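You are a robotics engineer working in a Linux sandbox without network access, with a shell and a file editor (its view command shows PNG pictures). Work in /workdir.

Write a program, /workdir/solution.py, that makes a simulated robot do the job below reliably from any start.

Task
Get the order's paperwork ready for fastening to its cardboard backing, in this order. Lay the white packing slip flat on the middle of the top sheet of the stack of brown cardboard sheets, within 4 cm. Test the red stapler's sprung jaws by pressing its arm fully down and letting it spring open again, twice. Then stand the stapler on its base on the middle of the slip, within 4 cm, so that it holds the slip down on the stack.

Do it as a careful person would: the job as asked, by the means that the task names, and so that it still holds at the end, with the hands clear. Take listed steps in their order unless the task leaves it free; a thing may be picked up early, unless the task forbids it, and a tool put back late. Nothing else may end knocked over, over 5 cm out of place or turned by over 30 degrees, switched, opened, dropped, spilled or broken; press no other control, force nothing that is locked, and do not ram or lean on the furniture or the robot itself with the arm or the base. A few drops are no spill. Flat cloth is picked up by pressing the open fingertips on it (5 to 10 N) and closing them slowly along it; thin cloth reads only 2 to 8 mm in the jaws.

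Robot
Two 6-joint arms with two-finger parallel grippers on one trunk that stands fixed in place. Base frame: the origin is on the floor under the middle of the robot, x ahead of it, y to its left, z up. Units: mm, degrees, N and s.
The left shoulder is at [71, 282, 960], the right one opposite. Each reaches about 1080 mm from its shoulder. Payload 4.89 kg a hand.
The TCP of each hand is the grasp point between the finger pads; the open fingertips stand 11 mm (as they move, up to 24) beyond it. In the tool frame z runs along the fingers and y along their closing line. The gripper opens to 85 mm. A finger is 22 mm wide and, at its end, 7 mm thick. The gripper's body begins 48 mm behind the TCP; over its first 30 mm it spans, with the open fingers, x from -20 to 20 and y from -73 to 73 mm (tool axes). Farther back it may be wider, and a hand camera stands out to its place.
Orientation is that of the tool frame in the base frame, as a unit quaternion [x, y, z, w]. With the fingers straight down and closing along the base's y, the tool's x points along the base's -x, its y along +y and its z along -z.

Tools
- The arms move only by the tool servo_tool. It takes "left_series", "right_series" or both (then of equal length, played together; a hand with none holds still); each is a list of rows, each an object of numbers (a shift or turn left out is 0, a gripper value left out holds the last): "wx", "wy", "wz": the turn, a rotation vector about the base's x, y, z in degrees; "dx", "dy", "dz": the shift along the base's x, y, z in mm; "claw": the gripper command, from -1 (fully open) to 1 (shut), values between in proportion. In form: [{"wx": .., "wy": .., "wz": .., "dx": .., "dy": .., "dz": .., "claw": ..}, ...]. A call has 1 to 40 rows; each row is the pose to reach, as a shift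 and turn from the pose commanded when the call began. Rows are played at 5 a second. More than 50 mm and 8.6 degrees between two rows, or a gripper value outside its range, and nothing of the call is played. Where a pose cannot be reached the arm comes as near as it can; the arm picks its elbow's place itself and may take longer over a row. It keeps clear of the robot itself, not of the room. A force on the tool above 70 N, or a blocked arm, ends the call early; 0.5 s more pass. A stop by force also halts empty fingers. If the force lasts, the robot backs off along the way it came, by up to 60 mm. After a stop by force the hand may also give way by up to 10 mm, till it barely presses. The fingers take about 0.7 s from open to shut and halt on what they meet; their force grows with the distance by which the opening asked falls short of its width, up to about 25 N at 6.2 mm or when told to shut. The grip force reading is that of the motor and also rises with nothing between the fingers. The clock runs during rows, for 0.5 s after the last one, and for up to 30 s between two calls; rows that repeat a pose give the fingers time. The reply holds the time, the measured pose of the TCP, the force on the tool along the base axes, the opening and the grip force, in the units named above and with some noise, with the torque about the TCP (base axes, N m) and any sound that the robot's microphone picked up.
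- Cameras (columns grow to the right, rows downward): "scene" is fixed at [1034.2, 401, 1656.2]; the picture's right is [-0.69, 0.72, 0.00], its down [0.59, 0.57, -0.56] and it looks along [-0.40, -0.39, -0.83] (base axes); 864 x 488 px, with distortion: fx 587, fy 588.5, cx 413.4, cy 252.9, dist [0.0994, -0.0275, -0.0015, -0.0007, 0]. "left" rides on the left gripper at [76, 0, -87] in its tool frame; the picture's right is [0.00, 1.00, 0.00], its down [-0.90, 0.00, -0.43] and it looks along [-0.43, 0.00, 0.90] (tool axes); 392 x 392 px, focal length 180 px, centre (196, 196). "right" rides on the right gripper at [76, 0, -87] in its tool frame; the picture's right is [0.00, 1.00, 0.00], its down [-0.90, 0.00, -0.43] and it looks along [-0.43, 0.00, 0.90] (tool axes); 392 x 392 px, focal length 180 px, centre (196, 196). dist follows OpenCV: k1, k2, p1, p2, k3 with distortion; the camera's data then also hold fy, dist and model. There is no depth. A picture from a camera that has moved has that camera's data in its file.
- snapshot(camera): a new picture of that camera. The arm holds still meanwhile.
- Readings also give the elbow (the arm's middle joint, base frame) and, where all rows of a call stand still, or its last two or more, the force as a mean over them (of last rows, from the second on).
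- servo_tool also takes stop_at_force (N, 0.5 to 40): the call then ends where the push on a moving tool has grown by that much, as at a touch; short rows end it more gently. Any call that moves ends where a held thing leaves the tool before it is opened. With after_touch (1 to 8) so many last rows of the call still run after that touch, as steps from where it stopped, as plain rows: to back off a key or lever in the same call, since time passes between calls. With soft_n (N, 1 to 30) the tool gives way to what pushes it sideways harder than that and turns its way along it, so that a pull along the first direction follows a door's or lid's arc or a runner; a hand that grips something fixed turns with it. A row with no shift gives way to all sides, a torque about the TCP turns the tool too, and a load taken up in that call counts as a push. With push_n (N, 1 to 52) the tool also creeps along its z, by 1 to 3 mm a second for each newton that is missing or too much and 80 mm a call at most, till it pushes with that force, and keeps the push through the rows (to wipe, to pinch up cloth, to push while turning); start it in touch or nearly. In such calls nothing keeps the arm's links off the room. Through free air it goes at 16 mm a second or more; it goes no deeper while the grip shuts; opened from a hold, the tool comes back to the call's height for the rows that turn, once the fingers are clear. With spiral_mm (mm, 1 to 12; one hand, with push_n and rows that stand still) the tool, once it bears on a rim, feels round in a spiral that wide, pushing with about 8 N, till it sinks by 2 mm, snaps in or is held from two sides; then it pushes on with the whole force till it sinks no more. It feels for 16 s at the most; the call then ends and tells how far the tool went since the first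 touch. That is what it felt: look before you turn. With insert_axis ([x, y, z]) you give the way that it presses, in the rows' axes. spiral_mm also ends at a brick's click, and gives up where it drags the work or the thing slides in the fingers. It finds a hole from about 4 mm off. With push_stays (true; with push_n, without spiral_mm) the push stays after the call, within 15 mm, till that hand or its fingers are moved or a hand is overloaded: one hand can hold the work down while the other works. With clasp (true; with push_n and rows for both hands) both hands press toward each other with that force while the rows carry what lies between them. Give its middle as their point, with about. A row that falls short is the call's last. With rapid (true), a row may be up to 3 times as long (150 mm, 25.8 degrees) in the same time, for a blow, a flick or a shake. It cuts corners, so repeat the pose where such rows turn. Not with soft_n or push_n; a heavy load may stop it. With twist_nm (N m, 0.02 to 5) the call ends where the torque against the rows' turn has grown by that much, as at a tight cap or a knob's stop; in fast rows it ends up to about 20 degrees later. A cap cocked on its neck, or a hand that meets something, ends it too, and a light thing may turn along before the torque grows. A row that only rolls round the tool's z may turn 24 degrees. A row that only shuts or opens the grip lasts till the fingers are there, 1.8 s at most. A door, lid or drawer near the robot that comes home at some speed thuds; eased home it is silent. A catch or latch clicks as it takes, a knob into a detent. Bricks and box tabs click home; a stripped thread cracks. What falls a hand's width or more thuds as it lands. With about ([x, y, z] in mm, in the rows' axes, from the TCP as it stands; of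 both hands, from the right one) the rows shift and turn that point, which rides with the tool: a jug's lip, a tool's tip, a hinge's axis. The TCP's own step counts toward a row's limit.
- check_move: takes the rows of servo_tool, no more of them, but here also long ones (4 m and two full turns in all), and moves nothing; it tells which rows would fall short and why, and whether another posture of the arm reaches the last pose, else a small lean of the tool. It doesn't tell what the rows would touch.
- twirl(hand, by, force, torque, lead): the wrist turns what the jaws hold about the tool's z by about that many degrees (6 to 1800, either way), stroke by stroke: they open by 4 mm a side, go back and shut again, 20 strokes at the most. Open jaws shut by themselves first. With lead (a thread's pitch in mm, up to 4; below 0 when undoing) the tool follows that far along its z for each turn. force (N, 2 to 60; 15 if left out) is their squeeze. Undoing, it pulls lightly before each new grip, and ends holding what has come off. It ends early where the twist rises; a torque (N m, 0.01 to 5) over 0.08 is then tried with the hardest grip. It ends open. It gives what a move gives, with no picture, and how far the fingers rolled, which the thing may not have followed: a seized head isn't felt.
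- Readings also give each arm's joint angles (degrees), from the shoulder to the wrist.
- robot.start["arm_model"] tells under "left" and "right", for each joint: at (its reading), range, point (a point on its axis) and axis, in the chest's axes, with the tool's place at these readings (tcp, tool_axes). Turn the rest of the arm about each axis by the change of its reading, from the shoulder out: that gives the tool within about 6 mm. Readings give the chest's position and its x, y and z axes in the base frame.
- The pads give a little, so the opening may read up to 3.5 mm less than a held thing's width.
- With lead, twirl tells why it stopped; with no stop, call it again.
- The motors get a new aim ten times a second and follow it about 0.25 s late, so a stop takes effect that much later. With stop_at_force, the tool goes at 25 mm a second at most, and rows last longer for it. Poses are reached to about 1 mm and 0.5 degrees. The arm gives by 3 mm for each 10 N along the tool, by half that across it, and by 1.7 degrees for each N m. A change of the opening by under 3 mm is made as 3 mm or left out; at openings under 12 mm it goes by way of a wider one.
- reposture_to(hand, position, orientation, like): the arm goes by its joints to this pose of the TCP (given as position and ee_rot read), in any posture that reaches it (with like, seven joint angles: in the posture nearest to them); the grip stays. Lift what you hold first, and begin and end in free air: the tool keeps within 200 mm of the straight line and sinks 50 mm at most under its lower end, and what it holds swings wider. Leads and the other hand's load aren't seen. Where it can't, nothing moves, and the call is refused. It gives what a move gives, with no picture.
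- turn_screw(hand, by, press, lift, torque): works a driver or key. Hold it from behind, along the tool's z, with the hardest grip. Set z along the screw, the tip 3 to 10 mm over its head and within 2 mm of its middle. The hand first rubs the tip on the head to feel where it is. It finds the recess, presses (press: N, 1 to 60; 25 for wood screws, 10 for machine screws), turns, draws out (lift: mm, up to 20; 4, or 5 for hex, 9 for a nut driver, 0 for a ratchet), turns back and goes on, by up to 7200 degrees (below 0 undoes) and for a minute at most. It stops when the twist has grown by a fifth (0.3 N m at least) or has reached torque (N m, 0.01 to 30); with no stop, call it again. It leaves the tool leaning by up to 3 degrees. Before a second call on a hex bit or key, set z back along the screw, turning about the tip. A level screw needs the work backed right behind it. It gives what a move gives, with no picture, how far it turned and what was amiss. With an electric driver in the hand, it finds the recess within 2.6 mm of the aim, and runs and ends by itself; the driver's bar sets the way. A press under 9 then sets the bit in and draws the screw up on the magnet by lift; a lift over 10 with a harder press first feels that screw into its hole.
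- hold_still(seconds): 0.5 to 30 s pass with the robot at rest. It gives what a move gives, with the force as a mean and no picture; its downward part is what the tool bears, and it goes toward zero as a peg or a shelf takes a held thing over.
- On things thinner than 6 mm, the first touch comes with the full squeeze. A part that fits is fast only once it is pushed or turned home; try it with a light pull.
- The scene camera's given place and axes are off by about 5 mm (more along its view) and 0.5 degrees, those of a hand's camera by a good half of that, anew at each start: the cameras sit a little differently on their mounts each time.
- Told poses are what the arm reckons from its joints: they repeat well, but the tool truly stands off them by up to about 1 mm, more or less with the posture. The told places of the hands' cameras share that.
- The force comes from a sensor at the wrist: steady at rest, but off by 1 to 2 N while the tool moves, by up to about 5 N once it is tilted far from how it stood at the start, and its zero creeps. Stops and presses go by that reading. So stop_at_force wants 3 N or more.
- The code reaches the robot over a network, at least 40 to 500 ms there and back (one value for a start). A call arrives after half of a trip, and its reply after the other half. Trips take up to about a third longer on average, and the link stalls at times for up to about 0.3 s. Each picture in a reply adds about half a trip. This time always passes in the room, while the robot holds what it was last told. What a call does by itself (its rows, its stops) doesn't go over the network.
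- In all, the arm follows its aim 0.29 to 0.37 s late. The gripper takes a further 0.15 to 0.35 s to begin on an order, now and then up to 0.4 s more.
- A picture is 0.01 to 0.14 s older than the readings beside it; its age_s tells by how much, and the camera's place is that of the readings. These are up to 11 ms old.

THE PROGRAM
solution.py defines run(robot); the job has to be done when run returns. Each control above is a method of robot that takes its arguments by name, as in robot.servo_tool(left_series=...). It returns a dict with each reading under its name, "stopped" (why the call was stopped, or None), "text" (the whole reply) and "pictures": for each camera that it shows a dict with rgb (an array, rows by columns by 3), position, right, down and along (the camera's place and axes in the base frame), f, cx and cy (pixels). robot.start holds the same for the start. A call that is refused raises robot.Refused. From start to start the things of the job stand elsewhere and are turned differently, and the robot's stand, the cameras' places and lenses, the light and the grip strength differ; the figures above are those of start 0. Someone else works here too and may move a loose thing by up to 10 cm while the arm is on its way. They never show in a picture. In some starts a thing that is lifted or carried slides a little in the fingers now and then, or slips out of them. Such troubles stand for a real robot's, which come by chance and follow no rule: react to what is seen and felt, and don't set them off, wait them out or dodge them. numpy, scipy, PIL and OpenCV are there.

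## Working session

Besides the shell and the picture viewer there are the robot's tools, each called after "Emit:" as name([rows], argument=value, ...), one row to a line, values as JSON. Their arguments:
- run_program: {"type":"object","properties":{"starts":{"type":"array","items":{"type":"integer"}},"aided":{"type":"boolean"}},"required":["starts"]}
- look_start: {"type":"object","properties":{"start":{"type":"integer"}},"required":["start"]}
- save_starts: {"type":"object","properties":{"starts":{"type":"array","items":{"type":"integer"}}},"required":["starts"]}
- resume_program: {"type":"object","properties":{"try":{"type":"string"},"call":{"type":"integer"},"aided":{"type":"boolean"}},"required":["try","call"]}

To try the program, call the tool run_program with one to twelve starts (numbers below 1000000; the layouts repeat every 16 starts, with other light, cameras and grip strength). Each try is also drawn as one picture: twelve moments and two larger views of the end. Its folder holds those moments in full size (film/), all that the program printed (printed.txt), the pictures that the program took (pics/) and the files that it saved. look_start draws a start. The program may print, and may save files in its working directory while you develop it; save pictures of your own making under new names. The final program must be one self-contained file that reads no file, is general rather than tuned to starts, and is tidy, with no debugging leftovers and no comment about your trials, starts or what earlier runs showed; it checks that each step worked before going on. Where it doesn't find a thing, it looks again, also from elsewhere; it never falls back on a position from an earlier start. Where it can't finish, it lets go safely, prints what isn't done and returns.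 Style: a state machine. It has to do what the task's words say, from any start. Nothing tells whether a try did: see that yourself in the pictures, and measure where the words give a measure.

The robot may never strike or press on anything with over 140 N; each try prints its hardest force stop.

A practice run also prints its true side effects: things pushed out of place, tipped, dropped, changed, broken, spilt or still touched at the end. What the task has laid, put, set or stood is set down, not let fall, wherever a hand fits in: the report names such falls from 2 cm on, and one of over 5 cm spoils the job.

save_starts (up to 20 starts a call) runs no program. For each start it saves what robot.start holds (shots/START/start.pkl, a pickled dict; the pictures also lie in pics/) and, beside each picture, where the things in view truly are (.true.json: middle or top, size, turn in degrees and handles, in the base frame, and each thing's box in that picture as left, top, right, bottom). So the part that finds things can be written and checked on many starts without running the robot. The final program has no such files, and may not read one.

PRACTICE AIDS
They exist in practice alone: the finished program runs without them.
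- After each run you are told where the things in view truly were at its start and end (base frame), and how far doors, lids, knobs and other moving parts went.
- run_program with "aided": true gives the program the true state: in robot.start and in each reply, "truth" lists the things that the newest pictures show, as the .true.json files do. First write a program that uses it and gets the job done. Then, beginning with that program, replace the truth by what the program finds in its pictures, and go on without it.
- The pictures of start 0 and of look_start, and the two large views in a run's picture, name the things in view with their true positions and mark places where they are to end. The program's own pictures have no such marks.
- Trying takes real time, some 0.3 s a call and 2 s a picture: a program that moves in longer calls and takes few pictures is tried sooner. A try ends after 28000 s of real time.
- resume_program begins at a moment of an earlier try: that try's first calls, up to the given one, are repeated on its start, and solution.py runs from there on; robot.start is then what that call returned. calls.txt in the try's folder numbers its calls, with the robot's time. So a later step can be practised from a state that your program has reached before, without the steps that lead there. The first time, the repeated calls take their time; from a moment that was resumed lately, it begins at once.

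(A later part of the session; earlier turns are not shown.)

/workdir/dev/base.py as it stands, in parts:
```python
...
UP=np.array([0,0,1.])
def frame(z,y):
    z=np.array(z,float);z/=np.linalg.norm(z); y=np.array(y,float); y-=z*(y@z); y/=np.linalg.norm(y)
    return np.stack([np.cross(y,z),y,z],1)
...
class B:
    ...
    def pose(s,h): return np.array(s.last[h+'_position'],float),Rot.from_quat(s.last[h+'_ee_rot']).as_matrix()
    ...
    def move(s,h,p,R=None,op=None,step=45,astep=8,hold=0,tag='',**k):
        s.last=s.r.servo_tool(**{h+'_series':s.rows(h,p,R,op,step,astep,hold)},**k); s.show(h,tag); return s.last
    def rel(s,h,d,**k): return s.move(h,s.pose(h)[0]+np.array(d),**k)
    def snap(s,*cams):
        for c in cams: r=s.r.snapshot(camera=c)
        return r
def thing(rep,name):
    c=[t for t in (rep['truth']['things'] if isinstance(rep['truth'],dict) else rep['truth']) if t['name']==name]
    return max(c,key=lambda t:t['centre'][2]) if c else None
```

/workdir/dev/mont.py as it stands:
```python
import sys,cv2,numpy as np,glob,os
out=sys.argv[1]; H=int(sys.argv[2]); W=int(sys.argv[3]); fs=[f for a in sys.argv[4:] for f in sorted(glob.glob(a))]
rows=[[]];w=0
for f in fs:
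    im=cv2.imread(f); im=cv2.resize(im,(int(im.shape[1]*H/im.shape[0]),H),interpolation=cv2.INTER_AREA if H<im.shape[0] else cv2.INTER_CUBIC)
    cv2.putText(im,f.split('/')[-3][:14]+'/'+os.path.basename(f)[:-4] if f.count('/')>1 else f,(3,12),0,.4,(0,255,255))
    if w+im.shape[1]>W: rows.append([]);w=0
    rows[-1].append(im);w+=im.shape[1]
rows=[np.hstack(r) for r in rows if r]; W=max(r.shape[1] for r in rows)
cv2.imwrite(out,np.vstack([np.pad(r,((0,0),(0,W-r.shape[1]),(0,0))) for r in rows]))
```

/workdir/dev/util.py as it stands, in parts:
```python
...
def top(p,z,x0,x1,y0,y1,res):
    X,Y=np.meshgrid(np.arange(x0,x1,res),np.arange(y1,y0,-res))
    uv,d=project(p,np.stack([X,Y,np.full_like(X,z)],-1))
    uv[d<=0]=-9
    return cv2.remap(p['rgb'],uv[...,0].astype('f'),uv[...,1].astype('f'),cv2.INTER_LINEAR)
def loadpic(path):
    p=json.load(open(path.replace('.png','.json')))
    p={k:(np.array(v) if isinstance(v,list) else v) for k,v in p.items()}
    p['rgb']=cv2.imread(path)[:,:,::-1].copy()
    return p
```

View /workdir/pics/a.png

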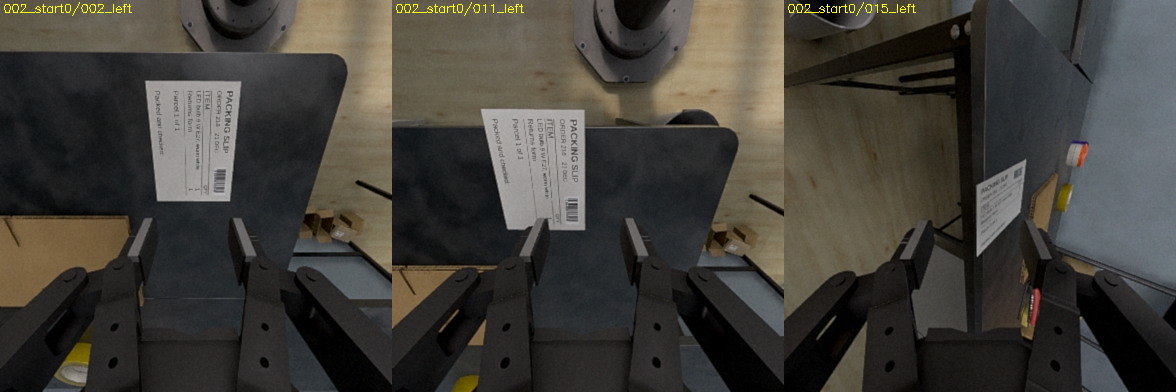

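```bash
cd /workdir && python3 -c "
import sys; sys.path.insert(0,'dev')
from util import *
p=loadpic('runs/002_start0/pics/000_scene.png'); ims=[]
for f in ['00_0s','02_6s','04_11s']:
    im=cv2.imread(f'runs/002_start0/film/{f}.png'); print(im.shape)
    p['rgb']=cv2.resize(im,(864,488)); ims.append(top(p,750.,280.,640,0,360,1.))
cv2.imwrite('pics/a.png',np.hstack(ims))
"
```

```text
(400, 640, 3)
(400, 640, 3)
(400, 640, 3)
```

View /workdir/pics/a.png

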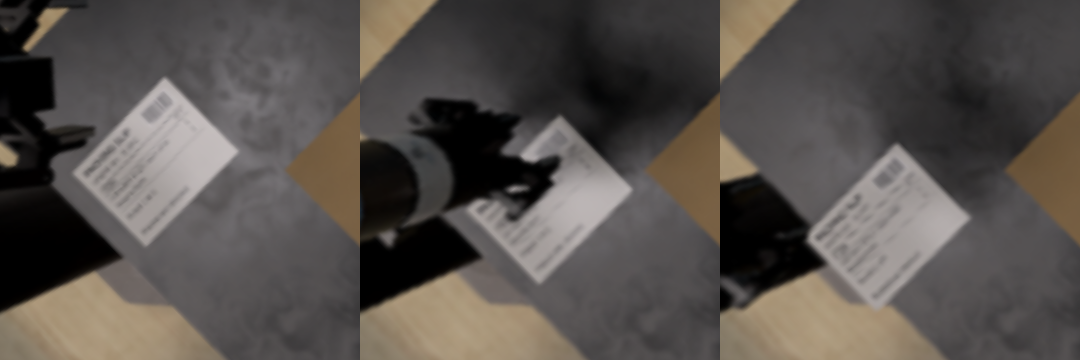

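```bash
cd /workdir && cat > dev/e1.py <<'EOF'
def run(robot):
    b=B(robot); h='left'
    c=np.array(thing(robot.start,'packing slip')['centre']); u=np.array([.7071,.7071,0]); v=np.array([-.7071,.7071,0])
    k=np.array(thing(robot.start,'cardboard sheet')['centre'])
    c0=c.copy()
    R=frame(-UP,v)
    b.move(h,c+u*30+UP*150,R,op=50)
    b.move(h,c+u*30+UP*40,R)
    c=np.array(thing(b.snap('left'),'packing slip')['centre']); print(c)
    b.move(h,c+u*30+UP*32,R)
    b.move(h,c+u*30+UP*10,R,step=2,stop_at_force=3,tag='touch')
    b.rel(h,[0,0,0],hold=3,push_n=5,tag='press')
    b.rel(h,-u*80,step=7,push_n=5,tag='drag')
    b.rel(h,UP*100,tag='up')
    r=b.snap('scene','left'); print(thing(r,'packing slip')); c=np.array(thing(r,'packing slip')['centre'])
    al=np.radians(30)
    z=u*np.cos(al)-UP*np.sin(al); R=frame(z,UP)
    g=c-u*(74-2)+UP*3
    b.move(h,g-u*60+UP*20,R,op=60)
    b.move(h,g-u*60,R,op=60)
    b.snap('left')
    b.move(h,g,R,step=10)
    b.snap('left')
    b.move(h,g,R,op=0,tag='shut')
    b.snap('scene','left')
    b.move(h,g+UP*40,R,step=10,tag='lift')
    print(thing(b.snap('scene','left'),'packing slip'))
    b.move(h,g+UP*120,R,step=15,tag='lift')
    print(thing(b.snap('scene','left'),'packing slip'))
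    al=np.radians(42)
    z=u*np.cos(al)-UP*np.sin(al); R=frame(z,UP)
    g=k-u*72; g[2]=760
    b.move(h,g+UP*140,R,step=25,tag='carry')
    print(thing(b.snap('scene','left'),'packing slip'))
    for dz in [90,60,35]:
        b.move(h,g+UP*dz,R,step=10,tag='lower')
        print(thing(b.snap('left'),'packing slip'))
    b.move(h,g+UP*10,R,step=2,stop_at_force=3,tag='touch')
    print(thing(b.snap('scene','left'),'packing slip'))
EOF
cat dev/base.py dev/e1.py > solution.py
```

```text
(no output)
```

Emit:
run_program(starts=[0], aided=true)

```text
start 0: the program ran to its end; ended at 37 s after 36 calls; force stops 0; side effects: slip is still touched; slip doesn't lie flat; picture: runs/003_start0/film.png
truly, at the start (base frame, mm): packing slip middle [438.0, 198.0, 750.0], turned 45.0 degrees; cardboard sheet middle [750.0, 170.0, 757.0], turned -45.0 degrees; stapler arm middle [924.0, -60.0, 791.0], turned to -0.0 degrees (shut 0.0, open 9.0); stapler middle [925.0, -61.0, 766.0], turned 116.0 degrees; cardboard sheet middle [750.0, 170.0, 752.0], turned -45.0 degrees; spent tape roll middle [851.0, 496.0, 769.0], turned 22.0 degrees
truly, at the end (base frame, mm): packing slip middle [750.0, 172.0, 769.0], turned 45.0 degrees; cardboard sheet middle [775.0, 195.0, 757.0], turned -44.0 degrees; stapler arm middle [924.0, -60.0, 791.0], turned to -0.0 degrees (shut 0.0, open 9.0); stapler middle [925.0, -61.0, 766.0], turned 116.0 degrees; cardboard sheet middle [774.0, 194.0, 752.0], turned -44.0 degrees; new tape roll middle [989.0, 373.0, 767.0], turned -37.0 degrees; spent tape roll middle [851.0, 496.0, 769.0], turned 22.0 degrees
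truly, parts that move: stapler arm turns from 0 (shut) to 9 (open) degrees: -0 at the start, -0 to -0 on the way, -0 at the end
 ] F [ 4.5 -0.9  1.9] M [0.0, 0.45, 0.47] op 60.4 0.0 q [ 64.9  38.7   0.  119.  127.4 144.7  35.7] None []
 t 19.1 [341.2  99.3 752.7] F [ 4.3 -1.5  1.2] M [0.07, 0.38, 0.5] op 60.4 0.1 q [ 58.2  39.5   0.  124.7 142.3 147.4  25.6] None []
shut t 20.8 [342.7  98.2 755.8] F [ 2.3 -1.9  9.6] M [0.6, -0.06, 0.57] op 11.6 24.7 q [ 58.4  39.6   0.  124.5 141.5 148.6  26.1] None []
lift t 22.5 [342.4  99.8 791.1] F [6.4 0.2 4.2] M [0.35, 0.0, 0.45] op 5.9 23.0 q [ 58.   33.5   0.  125.5 137.8 147.5  24.5] None []
{'name': 'packing slip', 'centre': [392.0, 151.0, 769.0], 'size': [148.0, 105.0, 0.0], 'yaw': 45.0, 'tilt': 15, 'foot_top_z': [750.0, 788.0]}
lift t 24.7 [342.3  98.9 872.2] F [ 4.6 -1.2  0.7] M [0.11, 0.39, 0.5] op 0.3 16.9 q [ 57.8  21.2   0.  124.4 125.3 146.3  23.9] None []
{'name': 'packing slip', 'centre': [386.0, 145.0, 833.0], 'size': [148.0, 105.0, 0.0], 'yaw': 45.0, 'tilt': 31, 'foot_top_z': [795.0, 872.0]}
carry t 28.6 [699.2 119.6 900.1] F [ 3.  -0.7  0.3] M [0.13, 0.28, 0.26] op 0.3 16.7 q [ 28.3  38.6   0.   93.2 149.8 135.3 -24.5] None []
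{'name': 'packing slip', 'centre': [738.0, 160.0, 850.0], 'size': [148.0, 105.0, 0.0], 'yaw': 45.0, 'tilt': 42, 'foot_top_z': [801.0, 900.0]}
lower t 30.8 [698.6 117.9 852.2] F [ 2.1 -1.8  5.9] M [0.42, 0.16, 0.37] op 1.3 17.0 q [ 28.6  43.5   0.   93.9 155.6 136.2 -24.3] None []
{'name': 'packing slip', 'centre': [739.0, 160.0, 806.0], 'size': [148.0, 105.0, 0.0], 'yaw': 45.0, 'tilt': 38, 'foot_top_z': [760.0, 851.0]}
lower t 32.4 [698.9 119.3 820.6] F [ 2.2 -2.3  6.2] M [0.56, -0.07, 0.32] op 6.9 24.7 q [ 28.5  46.6   0.   93.8 158.2 136.  -24. ] None []
{'name': 'packing slip', 'centre': [746.0, 168.0, 788.0], 'size': [148.0, 105.0, 0.0], 'yaw': 45.0, 'tilt': 23, 'foot_top_z': [760.0, 817.0]}
lower t 33.9 [698.9 118.8 794.1] F [ 1.2 -1.6  5.4] M [0.48, -0.07, 0.31] op 11.2 24.6 q [ 28.3  49.1   0.   93.6 160.2 135.2 -24.1] None []
{'name': 'packing slip', 'centre': [749.0, 171.0, 774.0], 'size': [148.0, 105.0, 0.0], 'yaw': 45.0, 'tilt': 11, 'foot_top_z': [760.0, 787.0]}
touch t 36.3 [699.4 119.1 786. ] F [ 2.9 -0.1  4. ] M [0.51, -0.13, 0.28] op 11.9 25.2 q [ 28.4  50.2   0.   93.5 161.4 135.7 -24.1] stopped in row 8 (left hand): the force on the tool changed by as much as was asked; the commanded pose now lies on the row's line, as far along as the tool got []
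{'name': 'packing slip', 'centre': [750.0, 172.0, 769.0], 'size': [148.0, 105.0, 0.0], 'yaw': 45.0, 'tilt': 7, 'foot_top_z': [760.0, 779.0]}
```

```bash
cd /workdir; head -14 runs/003_start0/printed.txt | cut -c1-170; python3 dev/mont.py pics/a.png 392 1600 'runs/003_start0/pics/0[1-9]*_left.png'
```

```text
 t 1.9 [458.7 219.2 899.9] F [ 0.4  0.1 -0.2] M [0.01, 0.06, 0.05] op 50.5 0.2 q [  9.3   2.4   0.  125.9 128.5  90.2  54.5] None []
 t 3.2 [459.8 219.4 790.2] F [ 0.4  0.3 -0.2] M [-0.04, 0.01, 0.03] op 50.5 0.0 q [  9.   16.8   0.  131.7 148.   89.6  53.6] None []
[438. 198. 750.]
 t 4.2 [459.  218.6 782.1] F [ 0.  -0.2  0.2] M [0.05, -0.01, 0.03] op 50.5 0.0 q [  9.3  18.    0.  132.2 150.1  90.   54.5] None []
touch t 6.4 [459.1 219.1 771. ] F [-0.5  0.6  1.1] M [-0.07, -0.09, 0.03] op 50.5 0.1 q [  9.3  19.8   0.  132.4 152.2  90.   54.4] stopped in row 8 (left hand): the forc
press t 7.9 [459.2 219.1 770.8] F [-1.1  0.5  5.1] M [-0.02, -0.04, 0.03] op 50.5 0.7 q [  9.3  19.8   0.  132.4 152.3  90.   54.4] None []
drag t 11.0 [402.8 162.9 770.7] F [1.9 1.5 5.3] M [0.05, 0.05, 0.03] op 50.8 1.3 q [ 18.7  18.2   0.  135.4 153.6  90.1  63.9] None []
up t 12.3 [402.3 163.3 869.1] F [-0.5  0.2 -1.1] M [0.0, -0.09, 0.01] op 50.5 0.1 q [ 18.6   3.4   0.  130.8 134.2  90.   63.8] None []
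{'name': 'packing slip', 'centre': [393.0, 150.0, 750.0], 'size': [148.0, 105.0, 0.0], 'yaw': 45.0, 'tilt': 0, 'foot_top_z': [750.0, 750.0]}
 t 16.2 [299.8  55.9 773.7] F [ 5.4 -1.1  1.2] M [0.08, 0.47, 0.55] op 60.4 0.0 q [ 65.   36.5   0.  119.  125.1 144.7  35.7] None []
 t 17.1 [300.   57.1 758. ] F [ 4.5 -0.9  1.9] M [0.0, 0.45, 0.47] op 60.4 0.0 q [ 64.9  38.7   0.  119.  127.4 144.7  35.7] None []
 t 19.1 [341.2  99.3 752.7] F [ 4.3 -1.5  1.2] M [0.07, 0.38, 0.5] op 60.4 0.1 q [ 58.2  39.5   0.  124.7 142.3 147.4  25.6] None []
shut t 20.8 [342.7  98.2 755.8] F [ 2.3 -1.9  9.6] M [0.6, -0.06, 0.57] op 11.6 24.7 q [ 58.4  39.6   0.  124.5 141.5 148.6  26.1] None []
lift t 22.5 [342.4  99.8 791.1] F [6.4 0.2 4.2] M [0.35, 0.0, 0.45] op 5.9 23.0 q [ 58.   33.5   0.  125.5 137.8 147.5  24.5] None []
```

View /workdir/pics/a.png

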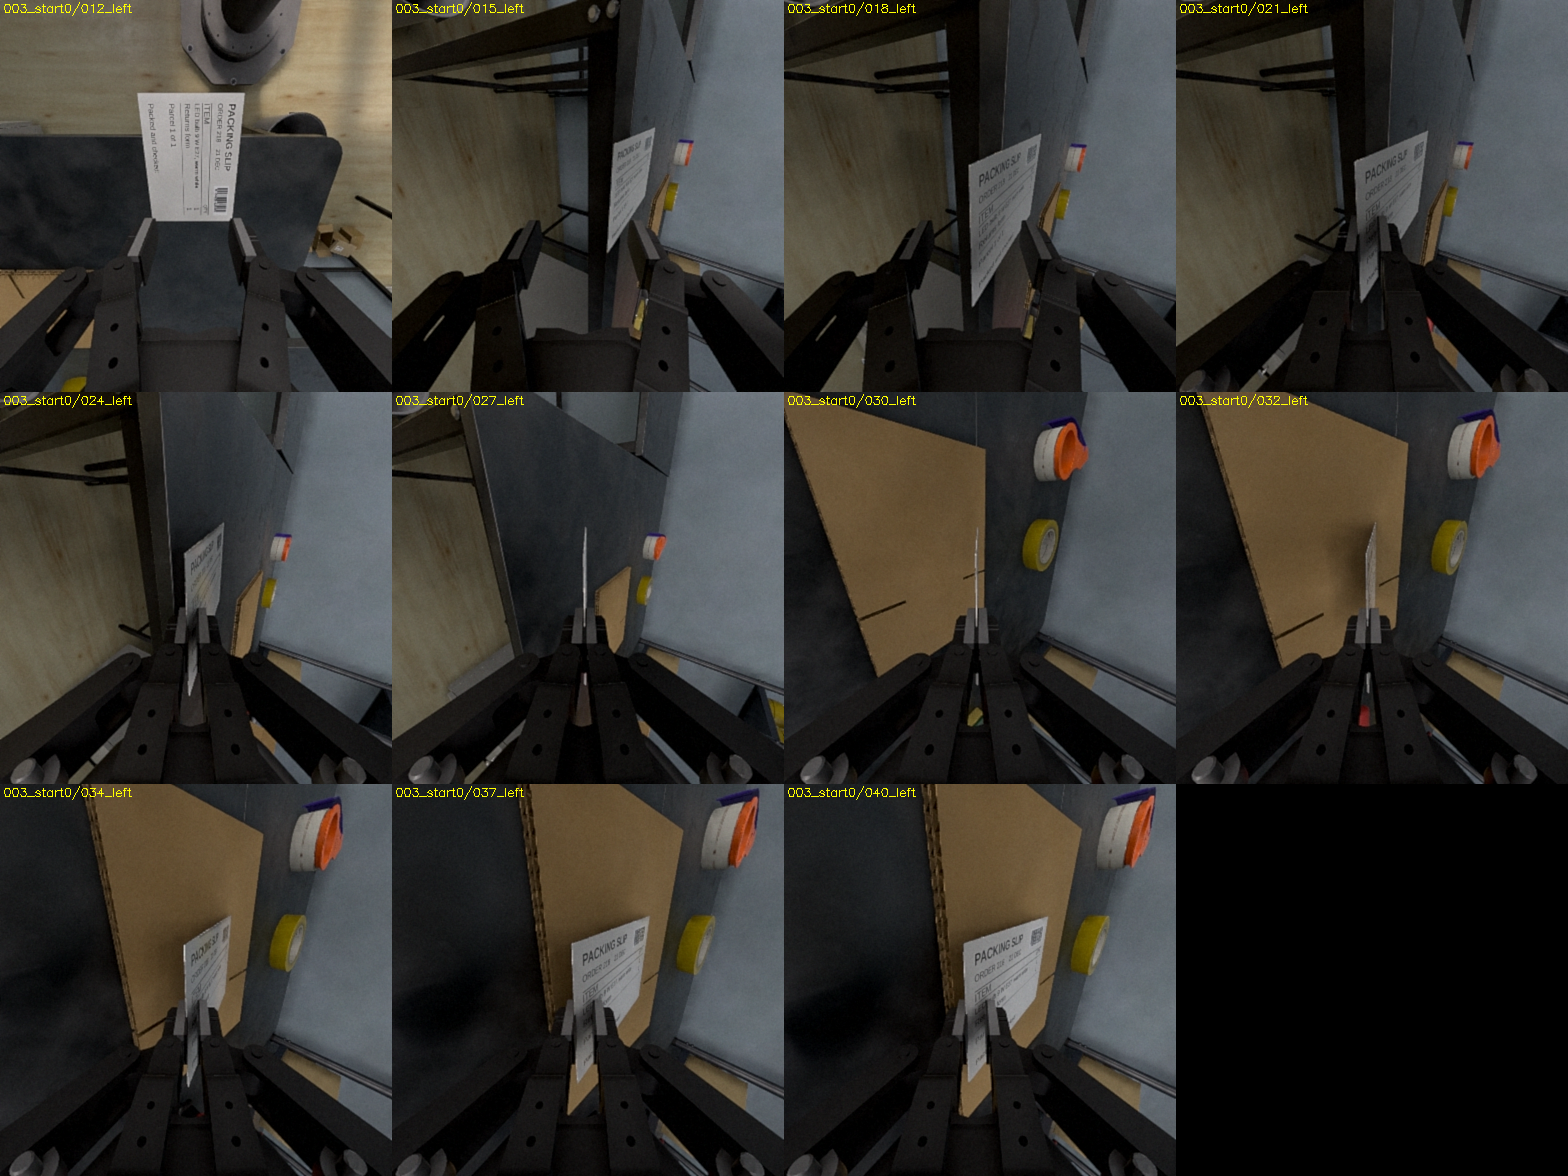

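```bash
cd /workdir && cat > dev/e1.py <<'EOF'
def run(robot):
    b=B(robot); h='left'
    c=np.array(thing(robot.start,'packing slip')['centre']); u=np.array([.7071,.7071,0]); v=np.array([-.7071,.7071,0])
    k=np.array(thing(robot.start,'cardboard sheet')['centre'])
    def tr(*cams):
        t=thing(b.snap(*cams),'packing slip'); print('   ',t and (t['centre'],t['yaw'],t['tilt'],t['foot_top_z'])); return t and np.array(t['centre'])
    def ori(al):
        al=np.radians(al); return frame(u*np.cos(al)-UP*np.sin(al),UP)
    R=frame(-UP,v); c0=c
    b.move(h,c+u*30+UP*150,R,op=50)
    b.move(h,c+u*30+UP*32,R)
    c=tr('left')
    b.move(h,c+u*30+UP*30,R)
    b.move(h,c+u*30+UP*10,R,step=2,stop_at_force=3,tag='touch')
    b.rel(h,[0,0,0],hold=3,push_n=5,tag='press')
    for i in range(4):
        b.rel(h,-u*20,step=5,push_n=5,tag='drag')
        tr('left')
    b.rel(h,UP*100,tag='up')
    c=tr('left')
    R=ori(22)
    g=c-u*(74-2)+UP*1
    b.move(h,g-u*50+UP*20,R,op=50)
    b.move(h,g-u*50,R)
    b.move(h,g,R,step=10)
    b.move(h,g,R,op=0,tag='shut')
    tr('left')
    b.move(h,g+UP*75+u*10,R,step=10,tag='lift')
    tr('left')
    g=k-u*62; g[2]=760
    b.move(h,g+UP*67,R,step=25,tag='carry')
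    tr('scene','left')
    b.move(h,g+UP*54,R,step=3,tag='edge')
    tr('left')
    b.move(h,g+UP*54,R,op=13,hold=2,tag='ease')
    tr('left')
    b.move(h,g+UP*40-u*5,ori(35),step=3,astep=3,tag='lower')
    tr('left')
    b.move(h,g+UP*32-u*8,ori(42),step=3,astep=3,op=20,tag='lower')
    tr('left')
    b.move(h,g+UP*15-u*10,ori(42),step=2,stop_at_force=3,tag='touch')
    tr('left')
    b.rel(h,UP*2)
    for i in range(4):
        b.rel(h,-u*10,step=3,tag='back')
        tr('left')
    b.rel(h,UP*80)
    tr('scene')
    b.move(h,[450,400,1000],frame(-UP,[0,1,0]))
    h='right'
    a=thing(b.snap('scene'),'stapler arm'); hd=np.array(a['handles'][0]); pv=np.array(a['pivot']); f=hd-pv; f[2]=0; f/=np.linalg.norm(f)
    rad=hd-np.array([60,-420,0]); rad[2]=0; rad/=np.linalg.norm(rad)
    al=np.radians(20); z=-UP*np.cos(al)+rad*np.sin(al); R=frame(z,[0,1,0])
    b.move(h,hd+UP*120-rad*60,R,op=85); b.snap('right')
    b.move(h,hd-z*24+UP*15,R,op=0,hold=3)
    a=thing(b.snap('right'),'stapler arm'); hd=np.array(a['handles'][0]); print(a)
    b.move(h,hd-z*24+UP*10,R)
    b.move(h,hd-z*24-UP*20,R,step=2,stop_at_force=3,tag='touch')
    p=b.pose(h)[0]
    for i in range(1,12):
        b.rel(h,-UP*3,hold=2,tag='p'); print('   ',thing(b.snap('scene'),'stapler arm')['now'])
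        if b.last['right_ft_force'][2]>45: break
    b.rel(h,UP*60,step=10)
    print(thing(b.snap('scene','right'),'stapler arm'))
EOF
cat dev/base.py dev/e1.py > solution.py
```

```text
(no output)
```

Emit:
run_program(starts=[0], aided=true)

```text
start 0: the program ran to its end; ended at 75 s after 80 calls; force stops 0; side effects: none; picture: runs/004_start0/film.png
truly, at the start (base frame, mm): packing slip middle [438.0, 198.0, 750.0], turned 45.0 degrees; cardboard sheet middle [750.0, 170.0, 757.0], turned -45.0 degrees; stapler arm middle [924.0, -60.0, 791.0], turned to -0.0 degrees (shut 0.0, open 9.0); stapler middle [925.0, -61.0, 766.0], turned 116.0 degrees; cardboard sheet middle [750.0, 170.0, 752.0], turned -45.0 degrees; spent tape roll middle [851.0, 496.0, 769.0], turned 22.0 degrees
truly, at the end (base frame, mm): packing slip middle [752.0, 175.0, 760.0], turned 46.0 degrees; cardboard sheet middle [750.0, 170.0, 757.0], turned -45.0 degrees; stapler arm middle [925.0, -59.0, 791.0], turned to -0.0 degrees (shut 0.0, open 9.0); stapler middle [925.0, -60.0, 766.0], turned 116.0 degrees; sponge middle [1100.0, -124.0, 766.0]; order carton back flap middle [1175.0, -178.0, 892.0], turned to 104.0 degrees (shut 0.0, open 125.0); order carton left flap middle [1201.0, -284.0, 896.0], turned to 97.0 degrees (shut 0.0, open 125.0); cardboard sheet middle [750.0, 170.0, 752.0], turned -45.0 degrees; order carton middle [1241.0, -244.0, 810.0], turned 45.0 degrees; order carton right flap middle [1284.0, -200.0, 895.0], turned to 110.0 degrees (shut 0.0, open 125.0); order carton front flap middle [1306.0, -309.0, 892.0], turned to 100.0 degrees (shut 0.0, open 125.0)
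truly, parts that move: stapler arm turns from 0 (shut) to 9 (open) degrees: -0 at the start, -0 to 9 on the way, -0 at the end; tape dispenser guard turns from 10 (shut) to 80 (open) degrees: 0 at the start, 0 to 0 on the way, 0 at the end; order carton back flap turns from 0 (shut) to 125 (open) degrees: 104 at the start, 104 to 104 on the way, 104 at the end; order carton left flap turns from 0 (shut) to 125 (open) degrees: 97 at the start, 97 to 97 on the way, 97 at the end; order carton right flap turns from 0 (shut) to 125 (open) degrees: 110 at the start, 110 to 110 on the way, 110 at the end; order carton front flap turns from 0 (shut) to 125 (open) degrees: 100 at the start, 100 to 100 on the way, 100 at the end
.0, 806.0]], 'moves': 'turns', 'axis': [0.9, 0.44, 0.0], 'pivot': [899.0, -8.0, 774.0], 'now': -0.0, 'shut_open': [0.0, 9.0]}
 t 55.6 [934.4 -99.8 839.3] F [ 0.6 -0.2  0.6] M [0.06, 0.12, 0.02] op 0.0 20.1 q [ 11.   61.5   0.   48.  129.4  86.9  10.7] None []
touch t 57.5 [934.3 -99.6 831.5] F [0.3 1.  3.2] M [-0.06, 0.23, -0.02] op 0.0 20.6 q [ 11.   62.    0.   48.2 130.1  86.9  10.6] stopped in row 7 (right hand): the force on the tool changed by as much as was asked; the commanded pose now lies on the row's line, as far along as the tool got []
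p t 58.8 [ 934.6 -100.3  828.7] F [ 1.3 -0.9  4. ] M [-0.02, 0.15, 0.03] op 0.0 15.3 q [ 11.   62.1   0.   48.3 130.5  87.   10.6] None []
    3.1
p t 60.2 [ 934.2 -100.4  826.5] F [ 1.5 -2.   4.7] M [0.03, 0.11, 0.03] op 0.0 15.1 q [ 11.   62.2   0.   48.5 130.8  87.   10.6] None []
    4.6
p t 61.7 [ 934.4 -100.7  823.6] F [ 1.5 -1.9  4.8] M [0.03, 0.02, 0.03] op 0.0 15.2 q [ 11.   62.4   0.   48.6 131.1  87.   10.6] None []
    6.2
p t 63.1 [ 934.6 -100.9  821.3] F [ 2.3 -1.2  5.9] M [-0.05, 0.1, 0.01] op 0.0 20.6 q [ 11.   62.6   0.   48.7 131.4  87.   10.6] None []
    7.9
p t 64.6 [ 935.  -100.9  819.1] F [ 0.  -3.5  7.9] M [-0.08, 0.1, 0.03] op 0.0 14.8 q [ 11.   62.8   0.   48.5 131.3  87.1  10.6] None []
    9.0
p t 66.0 [ 934.9 -100.9  819.1] F [ 0.7 -1.9 11.6] M [0.0, 0.14, 0.03] op 0.0 15.2 q [ 10.9  62.7   0.   48.8 131.7  86.9  10.6] None []
    9.0
p t 67.4 [ 935.1 -100.8  819. ] F [-2.2 -3.6 16.8] M [-0.04, 0.23, 0.06] op 0.0 15.5 q [ 11.   62.8   0.   48.6 131.6  87.   10.6] None []
    9.0
p t 68.9 [ 935.  -100.8  818.9] F [-1.7 -2.7 21.1] M [0.01, 0.22, 0.04] op 0.0 15.1 q [ 10.9  62.7   0.   48.9 132.1  86.9  10.6] None []
    9.0
p t 70.3 [ 935.1 -100.7  818.8] F [-2.7 -2.9 25.5] M [0.03, 0.24, 0.05] op 0.0 15.3 q [ 10.9  62.7   0.   49.  132.2  86.8  10.6] None []
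    9.0
p t 71.7 [ 935.2 -100.6  818.8] F [-3.4 -3.2 30.1] M [0.01, 0.3, 0.06] op 0.0 15.0 q [ 10.9  62.8   0.   49.  132.4  86.8  10.5] None []
    9.0
p t 73.2 [ 935.3 -100.5  818.7] F [-4.6 -3.5 34.5] M [0.02, 0.3, 0.07] op 0.0 15.0 q [ 10.9  62.8   0.   49.1 132.5  86.7  10.5] None []
    9.0
 t 75.2 [934.  -99.5 858.5] F [ 1.1 -0.5  0.8] M [0.07, 0.19, 0.02] op 0.0 20.2 q [ 11.1  60.3   0.   47.3 127.6  86.9  10.7] None []
{'name': 'stapler arm', 'centre': [925.0, -59.0, 791.0], 'handles': [[943.0, -96.0, 806.0]], 'moves': 'turns', 'axis': [0.9, 0.44, 0.0], 'pivot': [899.0, -7.0, 774.0], 'now': -0.0, 'shut_open': [0.0, 9.0]}
```

```bash
cd /workdir; d=$(ls -d runs/* | tail -1); echo $d; sed 's/ q \[.*\] \(None\|stopped\)/ \1/' $d/printed.txt | cut -c1-130
```

```text
runs/004_start0
 t 2.0 [458.4 218.9 900. ] F [ 0.   0.2 -0.5] M [0.0, 0.0, 0.03] op 50.5 0.2 None []
 t 3.3 [459.9 219.6 782.7] F [-0.1  0.   0.1] M [0.03, -0.04, 0.02] op 50.5 0.0 None []
    ([438.0, 198.0, 750.0], 45.0, 0, [750.0, 750.0])
 t 4.3 [459.1 218.8 779.5] F [-0.3  0.1  0.2] M [0.02, -0.06, 0.02] op 50.5 0.0 None []
touch t 6.2 [459.1 219.  771. ] F [0.1 0.  1.2] M [0.01, -0.03, 0.03] op 50.5 0.1 stopped in row 7 (left hand): the force on the t
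press t 7.7 [459.1 218.9 770.8] F [-0.9  0.2  5.3] M [0.04, 0.0, 0.0] op 50.5 0.7 None []
drag t 9.2 [445.6 205.5 770.8] F [1.4 1.  4.4] M [0.0, 0.03, 0.04] op 50.8 1.1 None []
    ([427.0, 186.0, 750.0], 45.0, 0, [750.0, 750.0])
drag t 10.8 [432.  190.8 770.8] F [1.3 1.9 5.5] M [0.01, 0.0, 0.03] op 50.8 0.9 None []
    ([415.0, 173.0, 750.0], 45.0, 0, [750.0, 750.0])
drag t 12.4 [417.4 176.7 770.9] F [1.3 1.9 5.2] M [0.0, -0.02, 0.02] op 50.8 0.3 None []
    ([403.0, 160.0, 750.0], 45.0, 0, [750.0, 750.0])
drag t 14.1 [403.1 162.4 770.9] F [0.3 1.2 3.1] M [0.05, -0.05, 0.01] op 50.5 0.5 None []
    ([390.0, 147.0, 750.0], 45.0, 0, [750.0, 750.0])
up t 15.5 [402.6 163.1 869.3] F [-0.3 -0.1 -0.7] M [0.04, -0.07, 0.0] op 50.5 0.1 None []
    ([390.0, 147.0, 750.0], 45.0, 0, [750.0, 750.0])
 t 19.2 [304.1  59.8 771. ] F [ 5.9 -0.7  1.6] M [-0.02, 0.45, 0.64] op 50.5 0.0 None []
 t 20.1 [304.   60.3 770.2] F [ 5.6 -0.8  1.4] M [-0.02, 0.44, 0.62] op 50.5 0.1 None []
 t 22.0 [339.4  96.2 751.3] F [ 4.7 -1.4  1.2] M [0.04, 0.35, 0.54] op 50.5 0.0 None []
shut t 23.6 [338.8  95.8 753.9] F [ 3.1 -0.4 14.9] M [0.63, -0.06, 0.66] op 8.2 25.1 None []
    ([390.0, 147.0, 750.0], 46.0, 0, [750.0, 750.0])
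lift t 26.0 [345.8 103.6 822.2] F [ 4.7 -1.2  0.6] M [0.11, 0.33, 0.54] op 0.3 16.9 None []
    ([393.0, 153.0, 794.0], 46.0, 23, [764.0, 823.0])
carry t 29.9 [706.5 126.  827.4] F [ 5.1 -1.2  1.3] M [0.06, 0.4, 0.59] op 0.3 16.9 None []
    ([754.0, 175.0, 800.0], 46.0, 22, [771.0, 828.0])
edge t 31.8 [706.  126.7 814. ] F [ 5.5 -0.8  1.8] M [-0.01, 0.38, 0.55] op 0.3 16.4 None []
    ([754.0, 176.0, 787.0], 46.0, 21, [760.0, 815.0])
ease t 33.2 [706.8 125.8 814. ] F [ 5.3 -1.   1.5] M [0.01, 0.41, 0.6] op 12.9 0.0 None []
    ([753.0, 175.0, 784.0], 46.0, 19, [760.0, 808.0])
lower t 35.1 [702.2 122.4 800.5] F [ 4.1 -0.7  1. ] M [0.1, 0.42, 0.38] op 12.9 0.1 None []
    ([751.0, 174.0, 777.0], 46.0, 13, [760.0, 794.0])
lower t 37.1 [700.5 121.2 791.6] F [ 3.6 -0.4  0.8] M [0.06, 0.38, 0.32] op 20.1 0.0 None []
    ([751.0, 174.0, 770.0], 46.0, 7, [760.0, 779.0])
touch t 38.7 [700.2 120.5 787.9] F [ 3.6 -0.9  1.8] M [0.11, 0.38, 0.33] op 19.5 0.0 stopped in row 4 (left hand): the force on th
    ([751.0, 174.0, 767.0], 46.0, 6, [760.0, 775.0])
 t 39.7 [700.  120.4 789.9] F [ 3.3 -1.2  0.8] M [0.13, 0.35, 0.33] op 20.1 0.1 None []
back t 41.2 [692.8 113.6 789.7] F [ 3.3 -0.2  0.1] M [0.12, 0.32, 0.26] op 20.1 0.1 None []
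    ([751.0, 174.0, 764.0], 46.0, 3, [760.0, 768.0])
back t 42.8 [685.9 106.6 789.7] F [4.1 0.1 0.2] M [0.06, 0.38, 0.27] op 20.1 0.1 None []
    ([752.0, 175.0, 760.0], 46.0, 0, [760.0, 760.0])
back t 44.4 [678.9  99.1 789.7] F [ 2.9 -0.3  0.8] M [0.08, 0.33, 0.22] op 20.1 0.1 None []
    ([752.0, 175.0, 760.0], 46.0, 0, [760.0, 760.0])
back t 46.1 [671.3  91.8 789.4] F [ 3.6 -0.1  0. ] M [0.11, 0.32, 0.25] op 20.1 0.0 None []
    ([752.0, 175.0, 760.0], 46.0, 0, [760.0, 760.0])
 t 47.3 [671.4  91.7 870. ] F [ 3.8 -0.2  0.3] M [0.11, 0.35, 0.28] op 20.1 0.0 None []
    ([752.0, 175.0, 760.0], 46.0, 0, [760.0, 760.0])
 t 49.9 [450.4 400.  999.2] F [-0.1 -0.2 -0.2] M [0.05, -0.02, 0.03] op 20.1 0.0 None []
 t 52.5 [ 885.2 -117.8  926.4] F [0.2 0.5 1.5] M [-0.06, 0.09, -0.02] op 85.1 0.0 None []
 t 54.5 [934.4 -99.8 843. ] F [ 0.3 -0.3  1.2] M [0.05, 0.1, 0.03] op 0.0 20.2 None []
{'name': 'stapler arm', 'centre': [924.0, -60.0, 791.0], 'handles': [[942.0, -97.0, 806.0]], 'moves': 'turns', 'axis': [0.9, 0.44,
 t 55.6 [934.4 -99.8 839.3] F [ 0.6 -0.2  0.6] M [0.06, 0.12, 0.02] op 0.0 20.1 None []
touch t 57.5 [934.3 -99.6 831.5] F [0.3 1.  3.2] M [-0.06, 0.23, -0.02] op 0.0 20.6 stopped in row 7 (right hand): the force on th
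p t 58.8 [ 934.6 -100.3  828.7] F [ 1.3 -0.9  4. ] M [-0.02, 0.15, 0.03] op 0.0 15.3 None []
    3.1
p t 60.2 [ 934.2 -100.4  826.5] F [ 1.5 -2.   4.7] M [0.03, 0.11, 0.03] op 0.0 15.1 None []
    4.6
p t 61.7 [ 934.4 -100.7  823.6] F [ 1.5 -1.9  4.8] M [0.03, 0.02, 0.03] op 0.0 15.2 None []
    6.2
p t 63.1 [ 934.6 -100.9  821.3] F [ 2.3 -1.2  5.9] M [-0.05, 0.1, 0.01] op 0.0 20.6 None []
    7.9
p t 64.6 [ 935.  -100.9  819.1] F [ 0.  -3.5  7.9] M [-0.08, 0.1, 0.03] op 0.0 14.8 None []
    9.0
p t 66.0 [ 934.9 -100.9  819.1] F [ 0.7 -1.9 11.6] M [0.0, 0.14, 0.03] op 0.0 15.2 None []
    9.0
p t 67.4 [ 935.1 -100.8  819. ] F [-2.2 -3.6 16.8] M [-0.04, 0.23, 0.06] op 0.0 15.5 None []
    9.0
p t 68.9 [ 935.  -100.8  818.9] F [-1.7 -2.7 21.1] M [0.01, 0.22, 0.04] op 0.0 15.1 None []
    9.0
p t 70.3 [ 935.1 -100.7  818.8] F [-2.7 -2.9 25.5] M [0.03, 0.24, 0.05] op 0.0 15.3 None []
    9.0
p t 71.7 [ 935.2 -100.6  818.8] F [-3.4 -3.2 30.1] M [0.01, 0.3, 0.06] op 0.0 15.0 None []
    9.0
p t 73.2 [ 935.3 -100.5  818.7] F [-4.6 -3.5 34.5] M [0.02, 0.3, 0.07] op 0.0 15.0 None []
    9.0
 t 75.2 [934.  -99.5 858.5] F [ 1.1 -0.5  0.8] M [0.07, 0.19, 0.02] op 0.0 20.2 None []
{'name': 'stapler arm', 'centre': [925.0, -59.0, 791.0], 'handles': [[943.0, -96.0, 806.0]], 'moves': 'turns', 'axis': [0.9, 0.44,
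```

```bash
cd /workdir
cat > dev/e1.py <<'EOF'
def run(robot):
    b=B(robot)
    c=np.array(thing(robot.start,'packing slip')['centre']); u=np.array([.7071,.7071,0]); v=np.array([-.7071,.7071,0])
    def ori(al,az=45,sg=1):
        al=np.radians(al); az=np.radians(az); return frame(np.array([np.cos(az),np.sin(az),0])*np.cos(al)-UP*np.sin(al),UP*sg)
    def row(h,p,R):
        p0,R0=b.pose(h); return dict(zip(['dx','dy','dz','wx','wy','wz'],map(float,np.r_[p-p0,np.degrees(Rot.from_matrix(R@R0.T).as_rotvec())])))
    first=True
    for h,sg in [('left',1),('right',1),('right',-1)]:
      for s in [0,80,160,240]:
        for al in [20,28,36]:
            g=c-u*135-v*s; R=ori(al,45,sg)
            r=robot.check_move(**{h+'_series':[row(h,g+u*60+UP*150,R),row(h,g-u*35+UP*60,R),row(h,g-u*35,R),row(h,g,R)]})
            print(h,sg,s,al,r['text'][:330])
            if first and 'every' not in r['text']: print({k:v for k,v in r.items() if k!='truth'}); first=False
    h='right'
    a=thing(robot.start,'stapler'); m=np.array(a['centre'])
    log=[]
    for dx,dy,dz,al,yaw in [(-60,0,170,20,0),(-60,0,110,20,0),(-100,-120,130,20,40),(-140,120,130,20,-40),(-180,0,100,10,0),(-120,-170,70,20,70),(-150,130,70,15,-60),(-20,0,120,35,0)]:
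        R=Rot.from_euler('z',yaw,degrees=True).as_matrix()@ori(90-al,0)
        R=frame(R[:,2],Rot.from_euler('z',yaw,degrees=True).apply([0,1,0]))
        b.move(h,m+[dx,dy,dz],R,hold=2)
        r=b.snap('right'); log.append((r['pictures']['right'],thing(r,'stapler'),thing(r,'stapler arm')))
    pickle.dump(log,open('views.pkl','wb'))
EOF
cat dev/base.py dev/e1.py > solution.py
```

```text
(no output)
```

Emit:
run_program(starts=[14], aided=true)

```text
start 14: the program ran to its end; ended at 37 s after 52 calls; force stops 0; side effects: none; picture: runs/005_start14/film.png
truly, at the start (base frame, mm): packing slip middle [368.0, 127.0, 750.0], turned 45.0 degrees; cardboard sheet middle [679.0, 99.0, 757.0], turned -45.0 degrees; stapler arm middle [931.0, -156.0, 791.0], turned to -0.0 degrees (shut 0.0, open 9.0); stapler middle [932.0, -156.0, 766.0], turned -147.0 degrees; cardboard sheet middle [679.0, 99.0, 752.0], turned -45.0 degrees; spent tape roll middle [780.0, 425.0, 769.0], turned 22.0 degrees; new tape roll middle [919.0, 303.0, 767.0], turned -37.0 degrees; tape dispenser middle [811.0, 458.0, 775.0], turned -45.0 degrees; tape dispenser guard middle [774.0, 481.0, 776.0], turned to 0.0 degrees (shut 10.0, open 80.0); tape dispenser roller middle [845.0, 483.0, 775.0], turned to -0.0 degrees (shut 0.0, open 360.0)
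truly, at the end (base frame, mm): packing slip middle [368.0, 127.0, 750.0], turned 45.0 degrees; cardboard sheet middle [679.0, 99.0, 757.0], turned -45.0 degrees; stapler arm middle [931.0, -156.0, 791.0], turned to -0.0 degrees (shut 0.0, open 9.0); stapler middle [932.0, -156.0, 766.0], turned -147.0 degrees; sponge middle [1029.0, -194.0, 766.0]; order carton back flap middle [1104.0, -248.0, 892.0], turned to 104.0 degrees (shut 0.0, open 125.0); order carton left flap middle [1131.0, -354.0, 896.0], turned to 97.0 degrees (shut 0.0, open 125.0); cardboard sheet middle [679.0, 99.0, 752.0], turned -45.0 degrees; order carton middle [1170.0, -315.0, 810.0], turned 45.0 degrees; spent tape roll middle [780.0, 425.0, 769.0], turned 22.0 degrees; order carton right flap middle [1214.0, -271.0, 895.0], turned to 110.0 degrees (shut 0.0, open 125.0); new tape roll middle [919.0, 303.0, 767.0], turned -37.0 degrees; tape dispenser middle [811.0, 458.0, 775.0], turned -45.0 degrees; tape dispenser guard middle [774.0, 481.0, 776.0], turned to 0.0 degrees (shut 10.0, open 80.0); tape dispenser roller middle [845.0, 483.0, 775.0], turned to -0.0 degrees (shut 0.0, open 360.0); large sealed carton middle [1312.0, -26.0, 891.0], turned -45.0 degrees
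truly, parts that move: stapler arm turns from 0 (shut) to 9 (open) degrees: -0 at the start, -0 to -0 on the way, -0 at the end; tape dispenser guard turns from 10 (shut) to 80 (open) degrees: 0 at the start, 0 to 0 on the way, 0 at the end; tape dispenser roller turns from 0 (shut) to 360 (open) degrees: -0 at the start, -0 to -0 on the way, -0 at the end; order carton back flap turns from 0 (shut) to 125 (open) degrees: 104 at the start, 104 to 104 on the way, 104 at the end; order carton right flap turns from 0 (shut) to 125 (open) degrees: 110 at the start, 110 to 110 on the way, 110 at the end; order carton front flap turns from 0 (shut) to 125 (open) degrees: 100 at the start, 100 to 100 on the way, 100 at the end; order carton left flap turns from 0 (shut) to 125 (open) degrees: 97 at the start, 97 to 97 on the way, 97 at the end
 clear posture reaches the last pose from here; it does with the tool turned by [-11.0, 11.0, 0.0] degrees about the base axes)
right -1 160 20 right hand would fall short: row 2, 3, 4 (row 2: joint 4 at its end (1 is at the shoulder); short by 67.0 mm and 0.0 degrees; another posture of the arm reaches the last pose)
right -1 160 28 right hand would fall short: row 2, 3, 4 (row 2: the arm would meet the robot's body; short by 40.0 mm and 0.0 degrees; another posture of the arm reaches the last pose)
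right -1 160 36 right hand would fall short: row 2, 3, 4 (row 2: the arm would meet the robot's body; short by 18.0 mm and 0.0 degrees; no clear posture reaches the last pose from here; it does with the tool turned by [11.0, -11.0, 0.0] degrees about the base axes)
right -1 240 20 right hand would fall short: row 2, 3, 4 (row 2: the arm would meet the robot's body; short by 50.0 mm and 0.0 degrees; another posture of the arm reaches the last pose)
right -1 240 28 right hand would fall short: row 2, 3, 4 (row 2: the arm would meet the robot's body; short by 41.0 mm and 0.0 degrees; no clear posture reaches the last pose from here; it does with the tool turned by [11.0, -11.0, 0.0] degrees about the base axes)
right -1 240 36 right hand would fall short: row 2, 3, 4 (row 2: the arm would meet the robot's body; short by 16.0 mm and 0.0 degrees; another posture of the arm reaches the last pose)
 t 13.0 [ 871.6 -156.1  936. ] F [ 0.1 -1.6  0.7] M [0.19, 0.06, 0.06] op 85.2 0.0 q [  9.9  44.9   0.   64.7 129.2  93.1   9.5] None []
 t 15.0 [ 871.8 -156.2  876.1] F [ 0.  -1.4  0.4] M [0.18, 0.05, 0.05] op 85.2 0.1 q [ 10.   48.3   0.   67.9 136.2  93.6   9.5] None []
 t 17.9 [ 832.1 -276.   896.1] F [ 0.3 -1.2  0.4] M [0.13, 0.06, 0.06] op 85.2 0.0 q [ -3.5  38.5   0.   81.3 134.7  76.4 -42. ] None []
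 t 21.8 [792.  -35.8 895.7] F [-0.1 -1.6  0.5] M [0.21, 0.03, 0.03] op 85.2 0.1 q [ 23.5  48.7   0.   61.3 119.5 107.5  62.1] None []
 t 24.6 [ 752.6 -155.7  866.4] F [ 0.9 -0.6  0.5] M [0.08, 0.14, 0.0] op 85.2 0.0 q [ 11.2  37.5   0.   84.9 132.4  92.1  10.8] None []
 t 28.2 [ 812.  -326.8  835.4] F [ 0.3 -0.5  0.2] M [0.04, 0.04, 0.06] op 85.2 0.1 q [ -9.3  42.3   0.   81.4 127.5  70.8 -78.6] None []
 t 33.2 [781.2 -25.2 836.6] F [-0.1 -0.9  0.8] M [0.15, 0.01, -0.01] op 85.2 0.2 q [ 23.8  54.4   0.   56.5 112.8 105.2  83.5] None []
 t 36.5 [ 912.5 -156.6  885.7] F [ 0.  -2.2  0.6] M [0.22, 0.09, 0.14] op 85.2 0.1 q [ 10.2  50.9   0.   69.8 155.1  96.    8.4] None []
```

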